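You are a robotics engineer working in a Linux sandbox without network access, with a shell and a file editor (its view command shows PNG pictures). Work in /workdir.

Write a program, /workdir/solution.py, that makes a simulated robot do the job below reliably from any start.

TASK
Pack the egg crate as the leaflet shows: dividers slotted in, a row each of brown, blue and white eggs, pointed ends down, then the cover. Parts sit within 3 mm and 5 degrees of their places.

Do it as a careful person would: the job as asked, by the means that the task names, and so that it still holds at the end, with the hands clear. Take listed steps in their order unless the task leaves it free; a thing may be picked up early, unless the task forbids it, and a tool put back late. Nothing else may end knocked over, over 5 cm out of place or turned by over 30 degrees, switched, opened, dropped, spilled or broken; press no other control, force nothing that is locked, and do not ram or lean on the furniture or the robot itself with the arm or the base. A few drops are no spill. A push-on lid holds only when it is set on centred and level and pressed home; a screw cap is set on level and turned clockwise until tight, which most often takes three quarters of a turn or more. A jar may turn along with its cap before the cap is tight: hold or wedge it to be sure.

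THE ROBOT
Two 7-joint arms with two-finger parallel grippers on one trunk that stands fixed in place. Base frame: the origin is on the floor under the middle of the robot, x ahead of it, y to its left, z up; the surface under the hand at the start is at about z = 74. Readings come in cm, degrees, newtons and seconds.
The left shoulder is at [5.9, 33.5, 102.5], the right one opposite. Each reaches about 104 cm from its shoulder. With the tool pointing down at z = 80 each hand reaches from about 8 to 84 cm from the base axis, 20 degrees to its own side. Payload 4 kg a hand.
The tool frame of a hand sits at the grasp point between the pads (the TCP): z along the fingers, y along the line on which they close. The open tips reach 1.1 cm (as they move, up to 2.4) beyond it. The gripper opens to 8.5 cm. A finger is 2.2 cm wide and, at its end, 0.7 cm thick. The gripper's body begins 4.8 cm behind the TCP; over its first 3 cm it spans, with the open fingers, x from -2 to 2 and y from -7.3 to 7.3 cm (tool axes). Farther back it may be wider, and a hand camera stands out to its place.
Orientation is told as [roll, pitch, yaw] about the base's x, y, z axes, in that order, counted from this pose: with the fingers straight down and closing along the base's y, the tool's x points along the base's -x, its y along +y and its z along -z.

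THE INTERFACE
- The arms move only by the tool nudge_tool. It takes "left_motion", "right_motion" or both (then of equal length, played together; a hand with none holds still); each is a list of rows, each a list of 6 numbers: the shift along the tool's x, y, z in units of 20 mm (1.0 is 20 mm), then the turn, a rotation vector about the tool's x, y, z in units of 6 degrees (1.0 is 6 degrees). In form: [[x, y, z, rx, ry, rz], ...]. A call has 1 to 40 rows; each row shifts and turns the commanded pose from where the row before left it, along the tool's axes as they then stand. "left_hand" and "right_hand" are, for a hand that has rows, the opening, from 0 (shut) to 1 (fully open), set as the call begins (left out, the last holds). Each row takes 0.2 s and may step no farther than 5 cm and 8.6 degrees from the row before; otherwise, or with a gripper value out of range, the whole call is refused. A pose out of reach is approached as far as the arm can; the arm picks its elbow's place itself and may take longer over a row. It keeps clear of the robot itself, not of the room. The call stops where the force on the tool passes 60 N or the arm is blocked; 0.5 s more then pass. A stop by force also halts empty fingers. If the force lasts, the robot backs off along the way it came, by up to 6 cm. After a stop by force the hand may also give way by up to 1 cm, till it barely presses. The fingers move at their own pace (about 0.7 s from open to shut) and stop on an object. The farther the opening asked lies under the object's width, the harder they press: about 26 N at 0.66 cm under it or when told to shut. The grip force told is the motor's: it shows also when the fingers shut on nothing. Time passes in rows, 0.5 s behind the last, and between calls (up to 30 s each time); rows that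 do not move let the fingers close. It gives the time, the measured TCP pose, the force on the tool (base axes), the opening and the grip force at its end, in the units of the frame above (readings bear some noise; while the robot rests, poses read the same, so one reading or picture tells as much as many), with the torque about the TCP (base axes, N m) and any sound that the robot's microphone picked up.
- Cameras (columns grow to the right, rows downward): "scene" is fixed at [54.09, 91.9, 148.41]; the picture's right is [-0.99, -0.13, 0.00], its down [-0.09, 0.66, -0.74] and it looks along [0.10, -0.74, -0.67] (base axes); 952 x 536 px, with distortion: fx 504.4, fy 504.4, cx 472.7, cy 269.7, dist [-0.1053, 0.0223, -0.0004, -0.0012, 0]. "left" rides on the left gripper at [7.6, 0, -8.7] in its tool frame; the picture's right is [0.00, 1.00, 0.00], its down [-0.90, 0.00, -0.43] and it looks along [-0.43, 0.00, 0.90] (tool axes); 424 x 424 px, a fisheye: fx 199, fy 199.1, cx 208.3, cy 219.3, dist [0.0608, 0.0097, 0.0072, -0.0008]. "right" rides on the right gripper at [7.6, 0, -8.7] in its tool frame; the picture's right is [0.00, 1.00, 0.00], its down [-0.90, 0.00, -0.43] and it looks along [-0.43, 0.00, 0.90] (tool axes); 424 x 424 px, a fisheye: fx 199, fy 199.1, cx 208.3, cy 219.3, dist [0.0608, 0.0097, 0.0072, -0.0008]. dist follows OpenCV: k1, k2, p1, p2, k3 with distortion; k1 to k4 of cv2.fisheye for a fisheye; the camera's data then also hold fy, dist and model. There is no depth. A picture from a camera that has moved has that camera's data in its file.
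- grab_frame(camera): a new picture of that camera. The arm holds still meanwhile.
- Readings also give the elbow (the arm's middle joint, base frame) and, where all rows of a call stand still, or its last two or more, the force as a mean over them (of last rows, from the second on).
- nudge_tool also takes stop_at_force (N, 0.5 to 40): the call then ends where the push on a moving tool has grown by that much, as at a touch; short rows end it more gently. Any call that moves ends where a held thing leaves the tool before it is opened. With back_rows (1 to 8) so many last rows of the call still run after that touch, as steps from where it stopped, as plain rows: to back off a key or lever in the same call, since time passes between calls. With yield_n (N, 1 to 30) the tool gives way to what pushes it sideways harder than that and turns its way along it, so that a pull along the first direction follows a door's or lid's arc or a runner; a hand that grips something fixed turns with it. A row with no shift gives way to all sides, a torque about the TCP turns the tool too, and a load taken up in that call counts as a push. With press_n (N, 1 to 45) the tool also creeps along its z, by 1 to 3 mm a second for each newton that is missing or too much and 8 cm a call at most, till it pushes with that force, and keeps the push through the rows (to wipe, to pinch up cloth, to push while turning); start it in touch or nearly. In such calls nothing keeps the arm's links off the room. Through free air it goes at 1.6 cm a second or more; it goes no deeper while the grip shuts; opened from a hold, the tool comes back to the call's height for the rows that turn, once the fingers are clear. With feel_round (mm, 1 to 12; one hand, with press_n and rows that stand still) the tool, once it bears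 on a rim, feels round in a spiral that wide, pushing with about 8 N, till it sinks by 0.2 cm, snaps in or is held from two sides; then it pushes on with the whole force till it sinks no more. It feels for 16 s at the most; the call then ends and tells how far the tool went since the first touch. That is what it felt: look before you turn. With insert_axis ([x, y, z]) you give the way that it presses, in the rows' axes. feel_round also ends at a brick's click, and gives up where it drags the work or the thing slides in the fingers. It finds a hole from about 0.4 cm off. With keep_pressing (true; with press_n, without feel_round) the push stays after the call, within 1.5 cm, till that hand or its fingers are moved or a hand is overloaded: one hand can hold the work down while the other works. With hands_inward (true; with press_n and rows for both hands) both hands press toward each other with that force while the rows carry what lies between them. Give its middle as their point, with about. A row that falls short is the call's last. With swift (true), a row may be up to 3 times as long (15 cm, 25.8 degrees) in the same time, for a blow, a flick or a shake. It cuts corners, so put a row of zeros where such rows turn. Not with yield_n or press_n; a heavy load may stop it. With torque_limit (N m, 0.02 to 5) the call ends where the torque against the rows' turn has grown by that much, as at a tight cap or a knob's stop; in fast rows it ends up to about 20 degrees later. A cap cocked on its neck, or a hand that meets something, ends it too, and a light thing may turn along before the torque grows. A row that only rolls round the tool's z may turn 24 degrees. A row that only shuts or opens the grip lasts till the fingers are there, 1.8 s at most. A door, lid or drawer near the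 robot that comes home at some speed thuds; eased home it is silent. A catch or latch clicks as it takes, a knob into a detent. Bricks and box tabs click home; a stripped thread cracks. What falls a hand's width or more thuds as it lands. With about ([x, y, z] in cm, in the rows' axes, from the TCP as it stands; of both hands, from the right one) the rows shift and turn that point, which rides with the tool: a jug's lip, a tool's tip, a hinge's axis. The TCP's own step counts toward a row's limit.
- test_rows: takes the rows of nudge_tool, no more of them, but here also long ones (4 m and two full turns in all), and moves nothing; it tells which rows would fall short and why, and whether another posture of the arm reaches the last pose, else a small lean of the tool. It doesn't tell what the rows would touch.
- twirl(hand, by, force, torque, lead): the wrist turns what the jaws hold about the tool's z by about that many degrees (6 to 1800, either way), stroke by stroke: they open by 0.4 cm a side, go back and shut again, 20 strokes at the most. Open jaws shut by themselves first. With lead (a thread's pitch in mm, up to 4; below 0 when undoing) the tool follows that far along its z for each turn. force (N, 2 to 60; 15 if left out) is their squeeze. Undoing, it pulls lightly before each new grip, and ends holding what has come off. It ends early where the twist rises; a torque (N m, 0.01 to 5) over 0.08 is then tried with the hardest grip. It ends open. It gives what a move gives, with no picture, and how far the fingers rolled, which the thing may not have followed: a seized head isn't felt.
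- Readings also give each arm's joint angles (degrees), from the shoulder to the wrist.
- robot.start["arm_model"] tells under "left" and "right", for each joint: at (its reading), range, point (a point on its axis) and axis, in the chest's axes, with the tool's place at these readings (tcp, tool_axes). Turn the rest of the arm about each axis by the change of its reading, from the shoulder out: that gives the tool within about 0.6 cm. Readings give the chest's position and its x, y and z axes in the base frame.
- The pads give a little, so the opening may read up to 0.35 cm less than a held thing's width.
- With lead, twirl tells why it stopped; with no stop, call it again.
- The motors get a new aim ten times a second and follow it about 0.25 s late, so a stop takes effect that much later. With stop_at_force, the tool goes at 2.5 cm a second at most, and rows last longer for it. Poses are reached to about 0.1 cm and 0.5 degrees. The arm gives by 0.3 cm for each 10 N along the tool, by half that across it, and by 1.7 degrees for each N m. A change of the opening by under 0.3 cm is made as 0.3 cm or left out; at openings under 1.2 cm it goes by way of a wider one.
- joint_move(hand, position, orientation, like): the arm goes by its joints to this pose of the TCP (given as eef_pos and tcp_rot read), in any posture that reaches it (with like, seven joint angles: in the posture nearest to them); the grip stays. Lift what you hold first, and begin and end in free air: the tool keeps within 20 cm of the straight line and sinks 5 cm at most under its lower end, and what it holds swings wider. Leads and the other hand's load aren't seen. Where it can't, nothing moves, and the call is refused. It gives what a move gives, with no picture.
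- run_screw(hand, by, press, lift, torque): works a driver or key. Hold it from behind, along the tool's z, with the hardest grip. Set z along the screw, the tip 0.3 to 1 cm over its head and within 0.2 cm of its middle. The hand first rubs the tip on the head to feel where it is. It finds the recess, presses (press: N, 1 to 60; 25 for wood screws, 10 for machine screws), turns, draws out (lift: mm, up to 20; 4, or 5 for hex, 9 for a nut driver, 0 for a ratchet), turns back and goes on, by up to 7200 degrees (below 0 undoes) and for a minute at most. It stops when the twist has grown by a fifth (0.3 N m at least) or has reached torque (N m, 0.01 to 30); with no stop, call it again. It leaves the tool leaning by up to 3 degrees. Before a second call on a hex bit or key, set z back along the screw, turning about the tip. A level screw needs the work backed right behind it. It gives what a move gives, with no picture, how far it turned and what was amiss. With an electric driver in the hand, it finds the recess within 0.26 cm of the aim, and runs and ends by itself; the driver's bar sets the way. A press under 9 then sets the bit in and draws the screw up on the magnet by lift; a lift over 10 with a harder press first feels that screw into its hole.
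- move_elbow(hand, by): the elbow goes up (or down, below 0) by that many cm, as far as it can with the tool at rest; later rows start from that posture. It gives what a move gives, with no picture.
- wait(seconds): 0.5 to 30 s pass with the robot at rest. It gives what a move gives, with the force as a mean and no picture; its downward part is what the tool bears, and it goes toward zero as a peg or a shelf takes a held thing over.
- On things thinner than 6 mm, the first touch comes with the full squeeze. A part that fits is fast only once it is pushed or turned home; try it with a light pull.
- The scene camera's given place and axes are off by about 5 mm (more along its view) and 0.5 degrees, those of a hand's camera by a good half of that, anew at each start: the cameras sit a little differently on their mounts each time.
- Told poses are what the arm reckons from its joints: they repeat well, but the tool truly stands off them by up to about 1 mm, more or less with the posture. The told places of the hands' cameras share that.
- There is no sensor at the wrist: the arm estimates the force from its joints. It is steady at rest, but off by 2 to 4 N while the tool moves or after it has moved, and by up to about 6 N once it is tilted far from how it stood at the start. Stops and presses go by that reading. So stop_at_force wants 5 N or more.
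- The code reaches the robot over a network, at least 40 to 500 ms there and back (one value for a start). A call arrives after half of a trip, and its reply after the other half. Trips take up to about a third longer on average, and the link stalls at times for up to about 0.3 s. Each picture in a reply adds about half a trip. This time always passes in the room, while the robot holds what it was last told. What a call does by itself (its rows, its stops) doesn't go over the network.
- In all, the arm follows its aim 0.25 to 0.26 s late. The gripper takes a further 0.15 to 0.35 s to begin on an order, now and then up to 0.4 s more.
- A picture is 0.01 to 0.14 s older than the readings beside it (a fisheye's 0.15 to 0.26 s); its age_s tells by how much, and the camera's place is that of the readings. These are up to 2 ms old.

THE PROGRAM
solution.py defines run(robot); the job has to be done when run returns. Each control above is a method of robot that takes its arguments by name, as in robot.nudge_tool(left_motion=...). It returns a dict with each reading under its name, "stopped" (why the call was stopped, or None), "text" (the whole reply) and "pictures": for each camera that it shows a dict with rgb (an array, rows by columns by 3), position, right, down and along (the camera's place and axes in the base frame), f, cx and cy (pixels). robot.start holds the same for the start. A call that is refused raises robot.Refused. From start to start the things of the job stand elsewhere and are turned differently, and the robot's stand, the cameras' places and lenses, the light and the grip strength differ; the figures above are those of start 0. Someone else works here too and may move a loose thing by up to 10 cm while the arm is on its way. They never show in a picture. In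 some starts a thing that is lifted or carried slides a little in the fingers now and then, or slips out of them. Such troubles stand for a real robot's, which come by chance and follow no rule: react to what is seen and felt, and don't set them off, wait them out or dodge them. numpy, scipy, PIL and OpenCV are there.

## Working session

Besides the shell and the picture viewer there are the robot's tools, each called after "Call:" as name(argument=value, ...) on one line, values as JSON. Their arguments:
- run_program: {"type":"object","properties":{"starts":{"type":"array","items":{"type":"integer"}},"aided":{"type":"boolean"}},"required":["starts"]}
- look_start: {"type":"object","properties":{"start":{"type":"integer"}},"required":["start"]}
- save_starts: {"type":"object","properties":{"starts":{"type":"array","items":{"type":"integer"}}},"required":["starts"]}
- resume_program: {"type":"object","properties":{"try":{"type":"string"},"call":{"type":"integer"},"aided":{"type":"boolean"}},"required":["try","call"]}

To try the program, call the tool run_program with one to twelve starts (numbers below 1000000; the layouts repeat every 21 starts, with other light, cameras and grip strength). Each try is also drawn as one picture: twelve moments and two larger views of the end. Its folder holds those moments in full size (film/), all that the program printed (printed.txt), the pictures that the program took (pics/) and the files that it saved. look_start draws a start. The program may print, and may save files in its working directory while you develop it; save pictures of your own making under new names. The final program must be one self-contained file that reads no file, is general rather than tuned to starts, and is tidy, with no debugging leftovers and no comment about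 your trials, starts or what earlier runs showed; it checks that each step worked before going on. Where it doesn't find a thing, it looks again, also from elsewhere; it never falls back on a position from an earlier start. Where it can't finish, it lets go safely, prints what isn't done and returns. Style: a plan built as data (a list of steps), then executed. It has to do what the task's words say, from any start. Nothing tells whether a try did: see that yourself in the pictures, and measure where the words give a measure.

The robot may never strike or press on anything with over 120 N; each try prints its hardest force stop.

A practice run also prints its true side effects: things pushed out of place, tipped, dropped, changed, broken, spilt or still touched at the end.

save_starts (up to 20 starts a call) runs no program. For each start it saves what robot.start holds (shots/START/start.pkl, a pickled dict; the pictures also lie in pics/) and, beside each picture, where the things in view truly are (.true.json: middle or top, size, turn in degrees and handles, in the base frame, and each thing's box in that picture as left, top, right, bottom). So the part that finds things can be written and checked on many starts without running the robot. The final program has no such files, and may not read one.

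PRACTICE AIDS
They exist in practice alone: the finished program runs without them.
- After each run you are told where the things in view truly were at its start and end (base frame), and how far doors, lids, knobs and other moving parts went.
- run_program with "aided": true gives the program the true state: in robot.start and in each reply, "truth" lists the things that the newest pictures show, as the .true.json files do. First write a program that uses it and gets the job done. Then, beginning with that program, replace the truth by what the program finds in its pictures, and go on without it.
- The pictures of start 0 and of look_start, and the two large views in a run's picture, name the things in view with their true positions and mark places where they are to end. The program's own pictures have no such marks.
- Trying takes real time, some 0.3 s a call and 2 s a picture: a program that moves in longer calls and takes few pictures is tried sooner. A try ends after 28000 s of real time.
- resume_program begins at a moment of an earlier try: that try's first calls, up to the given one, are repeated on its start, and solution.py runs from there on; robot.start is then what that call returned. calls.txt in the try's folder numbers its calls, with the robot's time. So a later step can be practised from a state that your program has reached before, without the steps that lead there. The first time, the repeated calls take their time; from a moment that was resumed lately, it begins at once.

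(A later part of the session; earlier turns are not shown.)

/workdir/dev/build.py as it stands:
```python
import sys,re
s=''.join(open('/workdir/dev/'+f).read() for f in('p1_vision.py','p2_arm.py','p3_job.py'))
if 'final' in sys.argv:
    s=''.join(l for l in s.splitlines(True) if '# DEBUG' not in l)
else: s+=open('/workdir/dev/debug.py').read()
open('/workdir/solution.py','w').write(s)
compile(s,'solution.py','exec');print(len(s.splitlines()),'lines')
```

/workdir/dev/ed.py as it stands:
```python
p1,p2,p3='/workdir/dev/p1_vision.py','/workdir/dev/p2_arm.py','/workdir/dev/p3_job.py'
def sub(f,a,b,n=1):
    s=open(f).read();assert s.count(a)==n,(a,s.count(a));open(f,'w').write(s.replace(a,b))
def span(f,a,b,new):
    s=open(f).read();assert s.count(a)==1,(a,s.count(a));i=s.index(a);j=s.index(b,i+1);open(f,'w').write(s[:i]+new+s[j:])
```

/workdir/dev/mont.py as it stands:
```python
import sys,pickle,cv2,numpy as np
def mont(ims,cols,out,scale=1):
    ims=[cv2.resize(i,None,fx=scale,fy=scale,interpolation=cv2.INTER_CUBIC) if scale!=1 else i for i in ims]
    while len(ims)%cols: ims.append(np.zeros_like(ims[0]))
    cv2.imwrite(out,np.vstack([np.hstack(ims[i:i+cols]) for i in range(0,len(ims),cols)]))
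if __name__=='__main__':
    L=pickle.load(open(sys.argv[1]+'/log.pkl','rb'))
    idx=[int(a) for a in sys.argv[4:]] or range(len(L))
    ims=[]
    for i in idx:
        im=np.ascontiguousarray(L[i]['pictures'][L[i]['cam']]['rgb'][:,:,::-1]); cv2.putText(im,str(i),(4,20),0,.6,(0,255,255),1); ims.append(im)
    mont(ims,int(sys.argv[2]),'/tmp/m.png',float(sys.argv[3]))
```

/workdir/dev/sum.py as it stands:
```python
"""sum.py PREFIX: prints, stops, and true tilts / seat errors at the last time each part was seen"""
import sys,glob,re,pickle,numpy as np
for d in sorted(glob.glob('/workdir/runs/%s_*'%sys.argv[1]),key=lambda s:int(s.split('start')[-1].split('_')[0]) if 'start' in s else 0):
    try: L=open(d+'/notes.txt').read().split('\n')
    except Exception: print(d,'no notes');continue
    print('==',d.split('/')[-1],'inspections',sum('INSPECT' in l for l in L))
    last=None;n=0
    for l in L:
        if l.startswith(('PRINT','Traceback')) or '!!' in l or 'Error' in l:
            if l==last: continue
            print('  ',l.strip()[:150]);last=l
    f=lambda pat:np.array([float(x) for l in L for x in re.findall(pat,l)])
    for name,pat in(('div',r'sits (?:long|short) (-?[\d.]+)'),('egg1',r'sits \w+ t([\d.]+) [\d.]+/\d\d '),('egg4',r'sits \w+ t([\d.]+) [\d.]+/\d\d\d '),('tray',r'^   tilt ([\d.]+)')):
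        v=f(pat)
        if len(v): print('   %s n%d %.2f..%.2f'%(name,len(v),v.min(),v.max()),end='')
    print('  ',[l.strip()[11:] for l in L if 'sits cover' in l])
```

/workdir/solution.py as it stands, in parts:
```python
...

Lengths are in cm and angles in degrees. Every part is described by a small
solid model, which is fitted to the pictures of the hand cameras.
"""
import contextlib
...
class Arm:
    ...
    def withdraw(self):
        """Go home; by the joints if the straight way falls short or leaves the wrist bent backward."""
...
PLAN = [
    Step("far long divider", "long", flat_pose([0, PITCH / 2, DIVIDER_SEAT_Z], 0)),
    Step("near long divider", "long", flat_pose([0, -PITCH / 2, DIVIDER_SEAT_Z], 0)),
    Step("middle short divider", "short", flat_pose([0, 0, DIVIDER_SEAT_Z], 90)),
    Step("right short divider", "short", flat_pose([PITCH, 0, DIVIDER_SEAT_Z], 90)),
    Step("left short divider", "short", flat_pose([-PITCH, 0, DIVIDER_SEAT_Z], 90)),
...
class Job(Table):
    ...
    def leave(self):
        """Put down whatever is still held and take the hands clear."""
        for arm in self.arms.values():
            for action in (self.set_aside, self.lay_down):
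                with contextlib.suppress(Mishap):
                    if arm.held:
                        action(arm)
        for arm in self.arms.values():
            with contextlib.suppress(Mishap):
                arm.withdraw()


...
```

Call:
run_program(starts=[128,130,131,133,137,138,141,144,145])

```text
start 128: the program ran to its end; ended at 684 s after 368 calls; force stops 0; side effects: none; picture: runs/029_start128/film.png
truly, at the start (base frame, cm): egg crate middle [68.5, 13.3, 75.7], turned -90.0 degrees; long divider middle [48.7, 31.8, 75.7], turned -67.0 degrees; long divider middle [51.8, 33.1, 75.7], turned -67.0 degrees; short divider middle [45.5, -9.0, 75.7], turned -93.0 degrees; short divider middle [48.9, -9.2, 75.7], turned -93.0 degrees; short divider middle [52.3, -9.4, 75.7], turned -93.0 degrees; white egg middle [70.3, -28.6, 77.4], turned -92.0 degrees; white egg middle [64.7, -9.1, 77.4], turned -92.0 degrees; white egg middle [77.0, -22.4, 77.4], turned -92.0 degrees; white egg middle [70.8, -15.8, 77.4], turned -92.0 degrees; blue egg middle [64.2, -21.9, 77.4], turned -92.0 degrees; blue egg middle [76.7, -28.8, 77.4], turned -92.0 degrees; blue egg middle [71.1, -9.4, 77.4], turned -92.0 degrees; blue egg middle [77.2, -16.0, 77.4], turned -92.0 degrees; brown egg middle [70.6, -22.2, 77.4], turned -92.0 degrees; brown egg middle [64.4, -15.5, 77.4], turned -92.0 degrees
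truly, at the end (base frame, cm): egg crate middle [68.7, 13.3, 75.7], turned -89.0 degrees; long divider middle [65.9, 13.3, 76.5], turned -89.0 degrees; long divider middle [71.5, 13.3, 76.5], turned -89.0 degrees; short divider middle [68.6, 18.9, 76.5], turned 1.0 degrees; short divider middle [68.7, 13.3, 76.5], turned 0.0 degrees; short divider middle [68.7, 7.7, 76.5], turned 1.0 degrees; white egg middle [63.1, 4.9, 77.4], turned -44.0 degrees; white egg middle [63.0, 21.7, 77.4], turned -101.0 degrees; white egg middle [63.1, 10.5, 77.4], turned -56.0 degrees; white egg middle [63.0, 16.1, 77.4], turned -56.0 degrees; blue egg middle [68.7, 10.5, 77.4], turned -78.0 degrees; blue egg middle [68.7, 4.9, 77.4], turned -78.0 degrees; blue egg middle [68.6, 21.7, 77.4], turned -83.0 degrees; blue egg middle [68.6, 16.1, 77.4], turned -87.0 degrees; brown egg middle [74.3, 10.6, 77.4], turned -89.0 degrees; brown egg middle [74.2, 16.2, 77.4], turned -93.0 degrees

start 130: the program ran to its end; ended at 820 s after 372 calls; force stops 0; side effects: none; picture: runs/029_start130/film.png
truly, at the start (base frame, cm): egg crate middle [72.1, 15.8, 75.7], turned -83.0 degrees; long divider middle [49.6, 29.6, 75.7], turned -87.0 degrees; long divider middle [53.0, 29.8, 75.7], turned -87.0 degrees; short divider middle [48.0, -7.6, 75.7], turned -95.0 degrees; short divider middle [51.3, -7.9, 75.7], turned -95.0 degrees; short divider middle [54.7, -8.2, 75.7], turned -95.0 degrees; white egg middle [71.8, -27.1, 77.4], turned -89.0 degrees; white egg middle [65.1, -8.0, 77.4], turned -89.0 degrees; white egg middle [78.1, -20.6, 77.4], turned -89.0 degrees; white egg middle [71.6, -14.3, 77.4], turned -89.0 degrees; blue egg middle [65.3, -20.8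, 77.4], turned -89.0 degrees; blue egg middle [78.2, -27.0, 77.4], turned -89.0 degrees; blue egg middle [71.5, -7.9, 77.4], turned -89.0 degrees; blue egg middle [78.0, -14.2, 77.4], turned -89.0 degrees; brown egg middle [71.7, -20.7, 77.4], turned -89.0 degrees; brown egg middle [65.2, -14.4, 77.4], turned -89.0 degrees
truly, at the end (base frame, cm): egg crate middle [71.9, 15.6, 75.7], turned -83.0 degrees; long divider middle [69.2, 15.3, 76.5], turned -83.0 degrees; long divider middle [74.8, 16.0, 76.5], turned -83.0 degrees; short divider middle [71.3, 21.2, 76.5], turned 7.0 degrees; short divider middle [72.0, 15.6, 76.5], turned 7.0 degrees; short divider middle [72.6, 10.1, 76.5], turned 7.0 degrees; white egg middle [67.4, 6.7, 77.4], turned -36.0 degrees; white egg middle [65.4, 23.3, 77.4], turned -95.0 degrees; white egg middle [66.7, 12.2, 77.4], turned -50.0 degrees; white egg middle [66.1, 17.8, 77.4], turned -95.0 degrees; blue egg middle [72.3, 12.9, 77.4], turned -72.0 degrees; blue egg middle [72.9, 7.3, 77.4], turned -70.0 degrees; blue egg middle [71.0, 24.0, 77.4], turned -95.0 degrees; blue egg middle [71.6, 18.4, 77.4], turned -83.0 degrees; brown egg middle [77.8, 13.5, 77.4], turned -84.0 degrees; brown egg middle [77.2, 19.1, 77.4], turned -72.0 degrees

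start 131: the program ran to its end; ended at 670 s after 368 calls; force stops 0; side effects: none; picture: runs/029_start131/film.png
truly, at the start (base frame, cm): egg crate middle [70.5, 15.6, 75.7], turned -82.0 degrees; long divider middle [48.3, 40.1, 75.7], turned -72.0 degrees; long divider middle [51.6, 41.2, 75.7], turned -72.0 degrees; short divider middle [46.5, -7.5, 75.7], turned -97.0 degrees; short divider middle [49.9, -7.9, 75.7], turned -97.0 degrees; short divider middle [53.3, -8.3, 75.7], turned -97.0 degrees; white egg middle [69.3, -26.3, 77.4], turned -94.0 degrees; white egg middle [64.0, -6.7, 77.4], turned -94.0 degrees; white egg middle [76.0, -20.3, 77.4], turned -94.0 degrees; white egg middle [70.0, -13.5, 77.4], turned -94.0 degrees; blue egg middle [63.3, -19.5, 77.4], turned -94.0 degrees; blue egg middle [75.6, -26.7, 77.4], turned -94.0 degrees; blue egg middle [70.4, -7.1, 77.4], turned -94.0 degrees; blue egg middle [76.4, -13.9, 77.4], turned -94.0 degrees; brown egg middle [69.6, -19.9, 77.4], turned -94.0 degrees; brown egg middle [63.7, -13.1, 77.4], turned -94.0 degrees
truly, at the end (base frame, cm): egg crate middle [70.6, 15.7, 75.7], turned -82.0 degrees; long divider middle [67.9, 15.3, 76.5], turned -82.0 degrees; long divider middle [73.4, 16.1, 76.5], turned -82.0 degrees; short divider middle [69.9, 21.2, 76.5], turned 8.0 degrees; short divider middle [70.6, 15.7, 76.5], turned 8.0 degrees; short divider middle [71.4, 10.2, 76.5], turned 8.0 degrees; white egg middle [66.2, 6.6, 77.4], turned -48.0 degrees; white egg middle [63.9, 23.3, 77.4], turned -93.0 degrees; white egg middle [65.5, 12.2, 77.4], turned -48.0 degrees; white egg middle [64.7, 17.7, 77.4], turned -93.0 degrees; blue egg middle [71.0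, 12.9, 77.4], turned -78.0 degrees; blue egg middle [71.8, 7.4, 77.4], turned -70.0 degrees; blue egg middle [69.4, 24.0, 77.4], turned -93.0 degrees; blue egg middle [70.2, 18.5, 77.4], turned -81.0 degrees; brown egg middle [76.5, 13.7, 77.4], turned -93.0 degrees; brown egg middle [75.8, 19.3, 77.4], turned -77.0 degrees

start 133: the program ran to its end; ended at 665 s after 362 calls; force stops 0; side effects: none; picture: runs/029_start133/film.png
truly, at the start (base frame, cm): egg crate middle [71.7, 14.3, 75.7], turned -98.0 degrees; long divider middle [48.6, 38.2, 75.7], turned -104.0 degrees; long divider middle [51.9, 37.4, 75.7], turned -104.0 degrees; short divider middle [47.9, 5.2, 75.7], turned -82.0 degrees; short divider middle [51.3, 5.6, 75.7], turned -82.0 degrees; short divider middle [54.7, 6.1, 75.7], turned -82.0 degrees; white egg middle [68.3, -28.2, 77.4], turned -93.0 degrees; white egg middle [62.9, -8.7, 77.4], turned -93.0 degrees; white egg middle [75.0, -22.1, 77.4], turned -93.0 degrees; white egg middle [69.0, -15.4, 77.4], turned -93.0 degrees; blue egg middle [62.2, -21.5, 77.4], turned -93.0 degrees; blue egg middle [74.7, -28.5, 77.4], turned -93.0 degrees; blue egg middle [69.3, -9.0, 77.4], turned -93.0 degrees; blue egg middle [75.3, -15.7, 77.4], turned -93.0 degrees; brown egg middle [68.6, -21.8, 77.4], turned -93.0 degrees; brown egg middle [62.6, -15.1, 77.4], turned -93.0 degrees
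truly, at the end (base frame, cm): egg crate middle [71.9, 14.1, 75.7], turned -98.0 degrees; long divider middle [74.7, 13.7, 76.5], turned 82.0 degrees; long divider middle [69.1, 14.5, 76.5], turned -98.0 degrees; short divider middle [71.1, 8.6, 76.5], turned -8.0 degrees; short divider middle [71.9, 14.1, 76.5], turned -8.0 degrees; short divider middle [72.7, 19.6, 76.5], turned -8.0 degrees; white egg middle [65.1, 6.6, 77.4], turned -64.0 degrees; white egg middle [67.5, 23.2, 77.4], turned -109.0 degrees; white egg middle [65.9, 12.1, 77.4], turned -64.0 degrees; white egg middle [66.7, 17.7, 77.4], turned -64.0 degrees; blue egg middle [71.5, 11.3, 77.4], turned -64.0 degrees; blue egg middle [70.7, 5.8, 77.4], turned -87.0 degrees; blue egg middle [73.0, 22.4, 77.4], turned -109.0 degrees; blue egg middle [72.3, 16.9, 77.4], turned -96.0 degrees; brown egg middle [77.0, 10.6, 77.4], turned -98.0 degrees; brown egg middle [77.8, 16.1, 77.4], turned -99.0 degrees

start 137: the program ran to its end; ended at 889 s after 479 calls; force stops 0; side effects: none; picture: runs/029_start137/film.png
truly, at the start (base frame, cm): egg crate middle [73.0, 12.6, 75.7], turned -86.0 degrees; long divider middle [48.2, 35.3, 75.7], turned -92.0 degrees; long divider middle [51.6, 35.2, 75.7], turned -92.0 degrees; short divider middle [48.3, 0.1, 75.7], turned -109.0 degrees; short divider middle [51.5, -1.0, 75.7], turned -109.0 degrees; short divider middle [54.7, -2.1, 75.7], turned -109.0 degrees; white egg middle [70.6, -28.6, 77.4], turned -95.0 degrees; white egg middle [66.0, -8.9, 77.4], turned -95.0 degrees; white egg middle [77.5, -22.8, 77.4], turned -95.0 degrees; white egg middle [71.8, -15.9, 77.4], turned -95.0 degrees; blue egg middle [64.8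, -21.6, 77.4], turned -95.0 degrees; blue egg middle [76.9, -29.2, 77.4], turned -95.0 degrees; blue egg middle [72.4, -9.5, 77.4], turned -95.0 degrees; blue egg middle [78.1, -16.5, 77.4], turned -95.0 degrees; brown egg middle [71.2, -22.2, 77.4], turned -95.0 degrees; brown egg middle [65.4, -15.3, 77.4], turned -95.0 degrees
truly, at the end (base frame, cm): egg crate middle [73.0, 12.8, 75.7], turned -86.0 degrees; long divider middle [75.9, 12.9, 76.5], turned 94.0 degrees; long divider middle [70.3, 12.6, 76.5], turned 94.0 degrees; short divider middle [72.7, 18.3, 76.5], turned 4.0 degrees; short divider middle [73.1, 12.8, 76.5], turned 4.0 degrees; short divider middle [73.4, 7.1, 76.5], turned 4.0 degrees; white egg middle [68.0, 4.0, 77.4], turned -52.0 degrees; white egg middle [66.9, 20.8, 77.4], turned -97.0 degrees; white egg middle [67.6, 9.6, 77.4], turned -52.0 degrees; white egg middle [67.3, 15.2, 77.4], turned -97.0 degrees; blue egg middle [73.2, 10.0, 77.4], turned -85.0 degrees; blue egg middle [73.6, 4.4, 77.4], turned -142.0 degrees; blue egg middle [72.5, 21.1, 77.4], turned -97.0 degrees; blue egg middle [72.8, 15.5, 77.4], turned -97.0 degrees; brown egg middle [78.8, 10.3, 77.4], turned -81.0 degrees; brown egg middle [78.4, 15.9, 77.4], turned -82.0 degrees

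start 138: the program ran to its end; ended at 667 s after 371 calls; force stops 0; side effects: none; picture: runs/029_start138/film.png
truly, at the start (base frame, cm): egg crate middle [69.7, 14.6, 75.7], turned -86.0 degrees; long divider middle [47.7, 29.7, 75.7], turned -92.0 degrees; long divider middle [51.1, 29.5, 75.7], turned -92.0 degrees; short divider middle [47.2, -10.4, 75.7], turned -95.0 degrees; short divider middle [50.6, -10.7, 75.7], turned -95.0 degrees; short divider middle [54.0, -11.0, 75.7], turned -95.0 degrees; white egg middle [68.9, -28.8, 77.4], turned -91.0 degrees; white egg middle [62.9, -9.4, 77.4], turned -91.0 degrees; white egg middle [75.4, -22.5, 77.4], turned -91.0 degrees; white egg middle [69.2, -16.0, 77.4], turned -91.0 degrees; blue egg middle [62.6, -22.2, 77.4], turned -91.0 degrees; blue egg middle [75.3, -28.9, 77.4], turned -91.0 degrees; blue egg middle [69.3, -9.6, 77.4], turned -91.0 degrees; blue egg middle [75.6, -16.1, 77.4], turned -91.0 degrees; brown egg middle [69.0, -22.4, 77.4], turned -91.0 degrees; brown egg middle [62.8, -15.8, 77.4], turned -91.0 degrees
truly, at the end (base frame, cm): egg crate middle [69.8, 14.6, 75.7], turned -85.0 degrees; long divider middle [72.6, 14.8, 76.5], turned -85.0 degrees; long divider middle [67.1, 14.4, 76.5], turned -85.0 degrees; short divider middle [69.4, 20.1, 76.5], turned 5.0 degrees; short divider middle [69.8, 14.5, 76.5], turned 5.0 degrees; short divider middle [70.3, 9.0, 76.5], turned -175.0 degrees; white egg middle [64.9, 5.8, 77.4], turned -40.0 degrees; white egg middle [63.6, 22.5, 77.4], turned -97.0 degrees; white egg middle [64.5, 11.3, 77.4], turned -52.0 degrees; white egg middle [64.0, 16.9, 77.4], turned -52.0 degrees; blue egg middle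 [70.0, 11.8, 77.4], turned -86.0 degrees; blue egg middle [70.5, 6.2, 77.4], turned -72.0 degrees; blue egg middle [69.1, 22.9, 77.4], turned -85.0 degrees; blue egg middle [69.6, 17.4, 77.4], turned -85.0 degrees; brown egg middle [75.6, 12.2, 77.4], turned -85.0 degrees; brown egg middle [75.2, 17.8, 77.4], turned -85.0 degrees

start 141: the program ran to its end; ended at 700 s after 401 calls; force stops 0; side effects: none; picture: runs/029_start141/film.png
truly, at the start (base frame, cm): egg crate middle [71.8, 10.9, 75.7], turned -86.0 degrees; long divider middle [49.9, 29.0, 75.7], turned -64.0 degrees; long divider middle [53.0, 30.5, 75.7], turned -64.0 degrees; short divider middle [46.3, -5.4, 75.7], turned -87.0 degrees; short divider middle [49.6, -5.2, 75.7], turned -87.0 degrees; short divider middle [53.0, -5.1, 75.7], turned -87.0 degrees; white egg middle [68.5, -28.4, 77.4], turned -92.0 degrees; white egg middle [62.6, -9.1, 77.4], turned -92.0 degrees; white egg middle [75.1, -22.2, 77.4], turned -92.0 degrees; white egg middle [68.9, -15.6, 77.4], turned -92.0 degrees; blue egg middle [62.3, -21.9, 77.4], turned -92.0 degrees; blue egg middle [74.9, -28.6, 77.4], turned -92.0 degrees; blue egg middle [69.0, -9.2, 77.4], turned -92.0 degrees; blue egg middle [75.3, -15.8, 77.4], turned -92.0 degrees; brown egg middle [68.7, -22.0, 77.4], turned -92.0 degrees; brown egg middle [62.5, -15.5, 77.4], turned -92.0 degrees
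truly, at the end (base frame, cm): egg crate middle [71.8, 10.8, 75.7], turned -86.0 degrees; long divider middle [69.1, 10.5, 76.5], turned -86.0 degrees; long divider middle [74.6, 11.0, 76.5], turned -86.0 degrees; short divider middle [72.3, 5.2, 76.5], turned 4.0 degrees; short divider middle [71.8, 10.8, 76.5], turned 4.0 degrees; short divider middle [71.4, 16.4, 76.5], turned 4.0 degrees; white egg middle [66.9, 2.0, 77.4], turned -41.0 degrees; white egg middle [65.6, 18.7, 77.4], turned -97.0 degrees; white egg middle [66.4, 7.5, 77.4], turned -52.0 degrees; white egg middle [66.0, 13.1, 77.4], turned -52.0 degrees; blue egg middle [72.0, 8.0, 77.4], turned -90.0 degrees; blue egg middle [72.4, 2.4, 77.4], turned -73.0 degrees; blue egg middle [71.2, 19.1, 77.4], turned -85.0 degrees; blue egg middle [71.6, 13.5, 77.4], turned -81.0 degrees; brown egg middle [77.6, 8.4, 77.4], turned -85.0 degrees; brown egg middle [77.2, 14.0, 77.4], turned -83.0 degrees

start 144: the program ran to its end; ended at 965 s after 505 calls; force stops 0; side effects: none; picture: runs/029_start144/film.png
truly, at the start (base frame, cm): egg crate middle [73.9, 14.5, 75.7], turned -89.0 degrees; long divider middle [51.3, 25.6, 75.7], turned -70.0 degrees; long divider middle [54.5, 26.7, 75.7], turned -70.0 degrees; short divider middle [49.7, -4.9, 75.7], turned -106.0 degrees; short divider middle [53.0, -5.8, 75.7], turned -106.0 degrees; short divider middle [56.3, -6.7, 75.7], turned -106.0 degrees; white egg middle [71.3, -27.1, 77.4], turned -91.0 degrees; white egg middle [65.4, -7.7, 77.4], turned -91.0 degrees; white egg middle [77.9, -20.8, 77.4], turned -91.0 degrees; white egg middle [71.6, -14.3, 77.4], turned -91.0 degrees; blue egg middle [65.1, -20.5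, 77.4], turned -91.0 degrees; blue egg middle [77.7, -27.2, 77.4], turned -91.0 degrees; blue egg middle [71.8, -7.9, 77.4], turned -91.0 degrees; blue egg middle [78.0, -14.4, 77.4], turned -91.0 degrees; brown egg middle [71.5, -20.7, 77.4], turned -91.0 degrees; brown egg middle [65.2, -14.1, 77.4], turned -91.0 degrees
truly, at the end (base frame, cm): egg crate middle [73.8, 14.4, 75.7], turned -88.0 degrees; long divider middle [71.1, 14.4, 76.5], turned -88.0 degrees; long divider middle [76.7, 14.5, 76.5], turned -88.0 degrees; short divider middle [73.7, 20.0, 76.5], turned 2.0 degrees; short divider middle [73.9, 14.5, 76.5], turned 2.0 degrees; short divider middle [74.0, 8.8, 76.5], turned 2.0 degrees; white egg middle [68.5, 5.9, 77.4], turned -144.0 degrees; white egg middle [68.0, 22.7, 77.4], turned -99.0 degrees; white egg middle [68.3, 11.5, 77.4], turned -54.0 degrees; white egg middle [68.1, 17.1, 77.4], turned -99.0 degrees; blue egg middle [73.9, 11.6, 77.4], turned -92.0 degrees; blue egg middle [74.1, 6.0, 77.4], turned -77.0 degrees; blue egg middle [73.6, 22.8, 77.4], turned -99.0 degrees; blue egg middle [73.7, 17.2, 77.4], turned -77.0 degrees; brown egg middle [79.5, 11.8, 77.4], turned -99.0 degrees; brown egg middle [79.3, 17.4, 77.4], turned -99.0 degrees

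start 145: the program ran to its end; ended at 664 s after 377 calls; force stops 0; side effects: none; picture: runs/029_start145/film.png
truly, at the start (base frame, cm): egg crate middle [69.9, 12.8, 75.7], turned -95.0 degrees; long divider middle [47.5, 24.3, 75.7], turned -90.0 degrees; long divider middle [50.9, 24.4, 75.7], turned -90.0 degrees; short divider middle [46.8, -0.1, 75.7], turned -86.0 degrees; short divider middle [50.2, 0.1, 75.7], turned -86.0 degrees; short divider middle [53.6, 0.4, 75.7], turned -86.0 degrees; white egg middle [68.2, -27.6, 77.4], turned -103.0 degrees; white egg middle [66.1, -7.5, 77.4], turned -103.0 degrees; white egg middle [75.8, -22.7, 77.4], turned -103.0 degrees; white egg middle [70.9, -15.1, 77.4], turned -103.0 degrees; blue egg middle [63.3, -19.9, 77.4], turned -103.0 degrees; blue egg middle [74.4, -29.0, 77.4], turned -103.0 degrees; blue egg middle [72.3, -8.8, 77.4], turned -103.0 degrees; blue egg middle [77.2, -16.5, 77.4], turned -103.0 degrees; brown egg middle [69.5, -21.3, 77.4], turned -103.0 degrees; brown egg middle [64.7, -13.7, 77.4], turned -103.0 degrees
truly, at the end (base frame, cm): egg crate middle [70.0, 12.7, 75.7], turned -95.0 degrees; long divider middle [67.3, 13.0, 76.5], turned -95.0 degrees; long divider middle [72.8, 12.5, 76.5], turned -95.0 degrees; short divider middle [69.6, 7.1, 76.5], turned -5.0 degrees; short divider middle [70.0, 12.8, 76.5], turned -5.0 degrees; short divider middle [70.5, 18.3, 76.5], turned -5.0 degrees; white egg middle [63.8, 4.8, 77.4], turned -61.0 degrees; white egg middle [65.1, 21.6, 77.4], turned -128.0 degrees; white egg middle [64.2, 10.4, 77.4], turned -61.0 degrees; white egg middle [64.7, 16.0, 77.4], turned -81.0 degrees; blue egg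 middle [69.8, 9.9, 77.4], turned -106.0 degrees; blue egg middle [69.3, 4.4, 77.4], turned -83.0 degrees; blue egg middle [70.7, 21.1, 77.4], turned -95.0 degrees; blue egg middle [70.2, 15.5, 77.4], turned -93.0 degrees; brown egg middle [75.4, 9.5, 77.4], turned -106.0 degrees; brown egg middle [75.8, 15.1, 77.4], turned -106.0 degrees
```

```bash
cd /workdir; python3 dev/sum.py 029 | cut -c1-200
```

```text
== 029_start128 inspections 2
   PRINT The crate is packed.
   div n5 0.81..0.94   egg1 n12 0.50..1.70   egg4 n12 0.50..1.80   tray n12 0.10..0.70   ['<0.01 -0.01 -0.05 y-0.1 t0.3> 0.81/378', '<0.01 0.02 0.02 y-0.3 t0.5> 0.73/1769']
== 029_start130 inspections 2
   PRINT cover: it was not where it had been
   PRINT The crate is packed.
   div n5 0.79..0.95   egg1 n12 0.50..1.80   egg4 n12 0.40..1.70   tray n12 0.10..0.90   ['<-0.07 0.05 -0.11 y-0.0 t0.5> 0.73/282', '<-0.01 0.03 0.03 y0.1 t0.3> 0.72/1821']
== 029_start131 inspections 2
   PRINT The crate is packed.
   div n5 0.93..0.99   egg1 n12 0.10..1.50   egg4 n12 0.30..1.60   tray n12 0.10..0.70   ['<-0.05 -0.04 -0.07 y-0.1 t0.3> 0.81/284', '<-0.01 -0.04 0.01 y0.0 t0.5> 0.75/1874']
== 029_start133 inspections 2
   PRINT The crate is packed.
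   div n5 0.92..0.99   egg1 n12 0.30..2.40   egg4 n12 0.30..2.20   tray n12 0.10..1.60   ['<-0.03 -0.01 -0.09 y-0.1 t0.3> 0.88/280', '<-0.02 -0.01 0.01 y-0.2 t0.4> 0.82/1849']
== 029_start137 inspections 5
   !! call 218 t=414.3 stopped: stopped in row 7 (right hand): the held thing left the tool; the commanded pose is now the measured one
   PRINT blue egg 4: it is not in the hand
   !! call 266 t=493.3 stopped: stopped in row 12 (right hand): the force on the tool changed by as much as was asked; the commanded pose now lies on the
   PRINT blue egg 4: it does not sit well
   PRINT blue egg 1: it is not as expected
   !! call 402 t=749.4 stopped: stopped in row 8 (left hand): the force on the tool changed by as much as was asked; the commanded pose now lies on the r
   PRINT The crate is packed.
   div n5 0.94..0.98   egg1 n12 0.30..13.00   egg4 n32 0.10..12.60   tray n12 0.20..1.10   ['<-0.05 -0.03 -0.07 y0.0 t0.5> 0.82/303', '<0.01 0.02 -0.03 y0.3 t0.8> 0.77/1861']
== 029_start138 inspections 2
   !! call 315 t=566.3 stopped: stopped in row 8 (right hand): the force on the tool changed by as much as was asked; the commanded pose now lies on the 
   PRINT The crate is packed.
   div n5 0.98..0.99   egg1 n12 0.50..1.30   egg4 n12 0.00..1.80   tray n12 0.20..1.20   ['<-0.04 0.01 0.03 y0.0 t0.1> 0.89/270', '<0.01 0.06 0.03 y0.2 t0.4> 0.85/1810']
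== 029_start141 inspections 4
   PRINT blue egg 3: it does not sit well
   PRINT The crate is packed.
   div n5 0.97..0.99   egg1 n13 0.30..4.00   egg4 n22 0.10..4.30   tray n12 0.20..3.20   ['<-0.01 -0.00 0.03 y0.1 t0.3> 0.86/275', '<0.01 0.04 0.04 y0.2 t0.4> 0.84/1767']
== 029_start144 inspections 4
   !! call 94 t=176.6 stopped: stopped in row 12 (left hand): the force on the tool changed by as much as was asked; the commanded pose now lies on the r
   PRINT left short divider: it has shifted in the fingers
   !! call 133 t=251.6 stopped: stopped in row 7 (left hand): the force on the tool changed by as much as was asked; the commanded pose now lies on the r
   !! call 199 t=372.0 stopped: stopped in row 5 (left hand): the held thing left the tool; the commanded pose is now the measured one
   PRINT brown egg 1: it is not in the hand
   !! call 224 t=420.6 stopped: stopped in row 5 (right hand): the held thing left the tool; the commanded pose is now the measured one
   PRINT brown egg 1: it is not in the hand
   !! call 445 t=849.3 stopped: stopped in row 5 (right hand): the held thing left the tool; the commanded pose is now the measured one
   PRINT white egg 4: it is not in the hand
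   PRINT The crate is packed.
   div n8 0.96..1.00   egg1 n12 0.10..1.30   egg4 n14 0.50..2.00   tray n12 0.20..1.20   ['<0.02 0.04 0.02 y-0.1 t0.3> 0.84/336', '<0.09 0.07 0.06 y0.1 t0.3> 0.81/1792']
== 029_start145 inspections 2
   PRINT The crate is packed.
   div n5 0.91..1.00   egg1 n12 0.30..2.40   egg4 n12 0.10..2.20   tray n12 0.20..1.30   ['<-0.02 -0.04 -0.02 y-0.1 t0.3> 0.88/284', '<0.00 -0.00 -0.01 y-0.2 t0.7> 0.82/1858']
```

View /workdir/runs/029_start144/film.png

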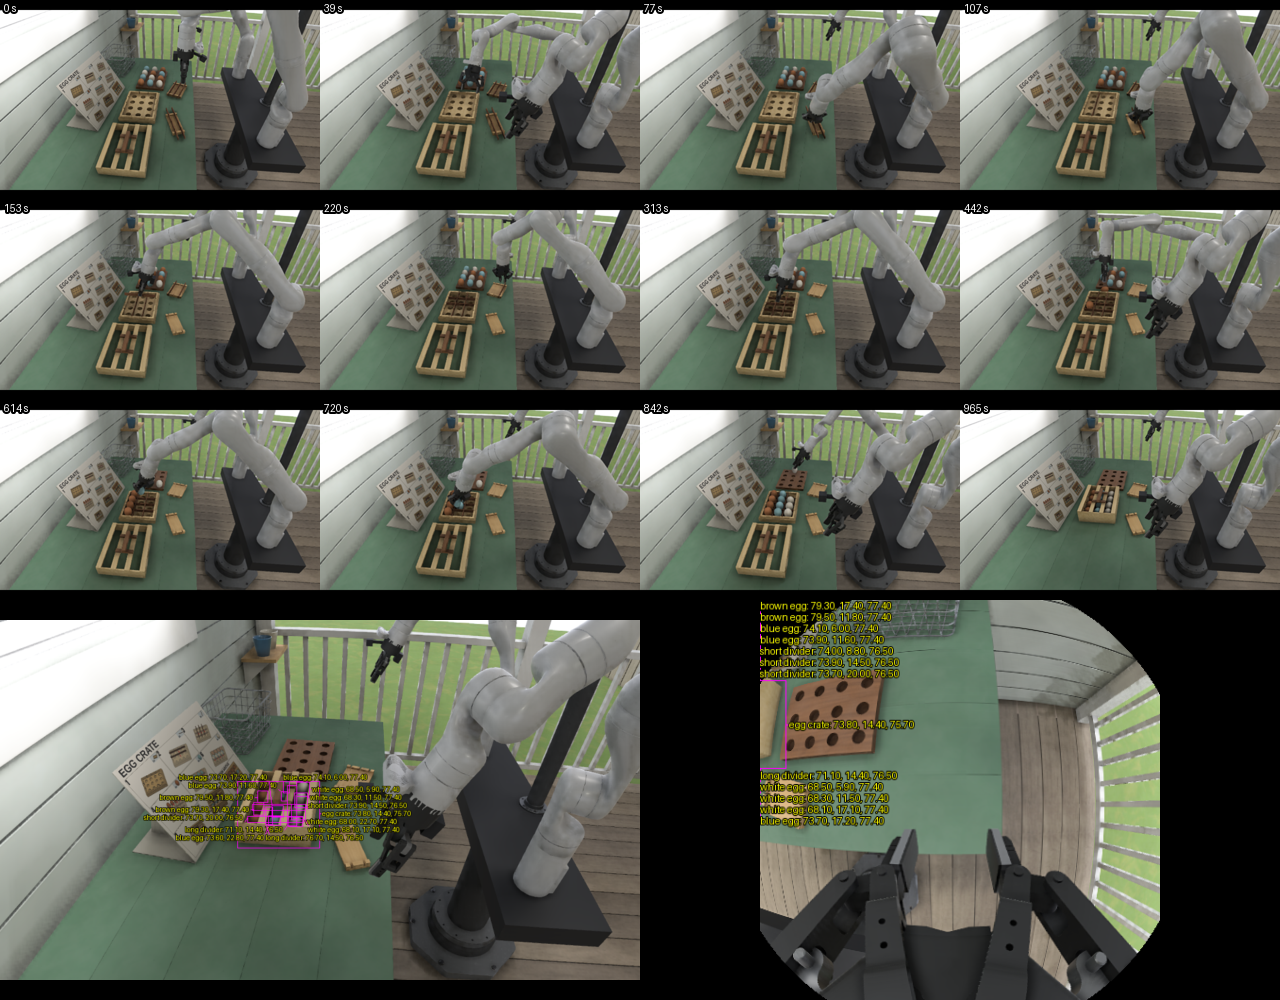

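```bash
cd /workdir; cat dev/rp.py; ls runs/029_start128/pics | head -5; python3 - <<'E'
import cv2,glob,numpy as np
ims=[]
for r in ['029_start128','029_start130','029_start131','029_start133','029_start137','029_start141']:
    f=sorted(glob.glob('runs/%s/pics/*.png'%r))
    f=[x for x in f if 'left' in x]
    im=cv2.imread(f[-4]);ims.append(im)
    print(f[-4])
cv2.imwrite('/tmp/m.png',np.vstack([np.hstack(ims[:3]),np.hstack(ims[3:])]))
E
```

```text
"""replay helpers"""
import sys,pickle,glob,numpy as np,cv2
sys.path.insert(0,'/workdir');sys.path.insert(0,'/workdir/dev')
from mont import mont
def load(run):
    d=sorted(glob.glob('/workdir/runs/%s*'%run))[0] if not run.startswith('/') else run
    start,calls=pickle.load(open(d+'/calls.pkl','rb'))
    for c in calls:
        for p in c[2].get('pictures',{}).values(): p['rgb']=cv2.imdecode(p['rgb'],1)
    return start,calls
def pics(calls): return [c[2]['pictures'][c[1]['camera']] for c in calls if c[0]=='grab_frame']
class End(BaseException): pass
class Replay:
    is_replay=True
    class Refused(Exception): pass
    def __init__(s,run): s.start,s.calls=load(run);s.i=0
    def __getattr__(s,name):
        def f(**k):
            if s.i>=len(s.calls) or s.calls[s.i][0]!=name: raise End(s.i)
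            s.i+=1;return s.calls[s.i-1][2]
        return f
if __name__=='__main__':
    P=pics(load(sys.argv[1])[1]);ims=[]
    for i in [int(a) for a in sys.argv[4:]] or range(len(P)):
        im=np.ascontiguousarray(P[i]['rgb'][:,:,::-1]);cv2.putText(im,str(i),(4,20),0,.6,(0,255,255),1);ims.append(im)
    mont(ims,int(sys.argv[2]),'/tmp/m.png',float(sys.argv[3]))
000_left.json
000_left.png
000_right.json
000_right.png
000_scene.json
runs/029_start128/pics/409_left.png
runs/029_start130/pics/413_left.png
runs/029_start131/pics/408_left.png
runs/029_start133/pics/401_left.png
runs/029_start137/pics/524_left.png
runs/029_start141/pics/442_left.png
```

View /tmp/m.png

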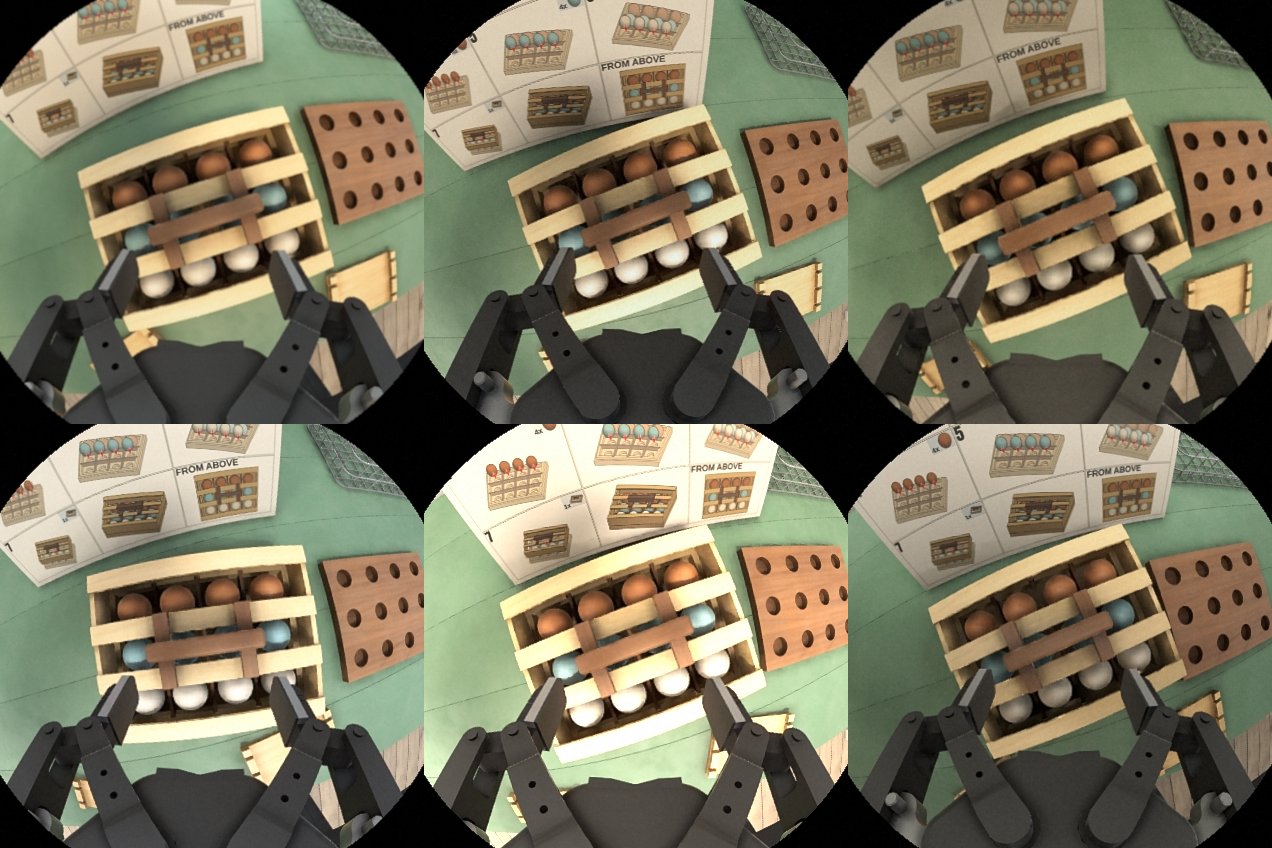

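```bash
cd /workdir/dev; python3 - <<'E'
from ed import *
sub(p3,'''                with contextlib.suppress(Mishap):
                    if arm.held:''','''                with contextlib.suppress(Mishap, arm.robot.Refused):
                    if arm.held:''')
sub(p3,'''            with contextlib.suppress(Mishap):
                arm.withdraw()''','''            with contextlib.suppress(Mishap, arm.robot.Refused):
                arm.withdraw()''')
sub(p1,'''Lengths are in cm and angles in degrees. Every part is described by a small
solid model, which is fitted to the pictures of the hand cameras.
''','''Every thing on the table is described by a small solid model, which is fitted to the pictures of
the hand cameras. PLAN lists the parts with their seats in the crate, and Job works through it: it
looks at a part, takes it, looks at it in the hand, seats it and looks again. A part that slips,
falls or sits askew is searched for and taken anew. Lengths are in cm and angles in degrees.
''')
E
cd ..; python3 dev/build.py final; python3 dev/lint.py | grep -v _SIDE; cp solution.py dev/final_a.py; md5sum solution.py; grep -n -i -E "debug|trial[^s( ]|start [0-9]|practice" solution.py | head
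```

```text
1837 lines
unused const _
outline unused {'eye'}
[]
c8b06d308e628d15c77a4d9910d35429  solution.py
```

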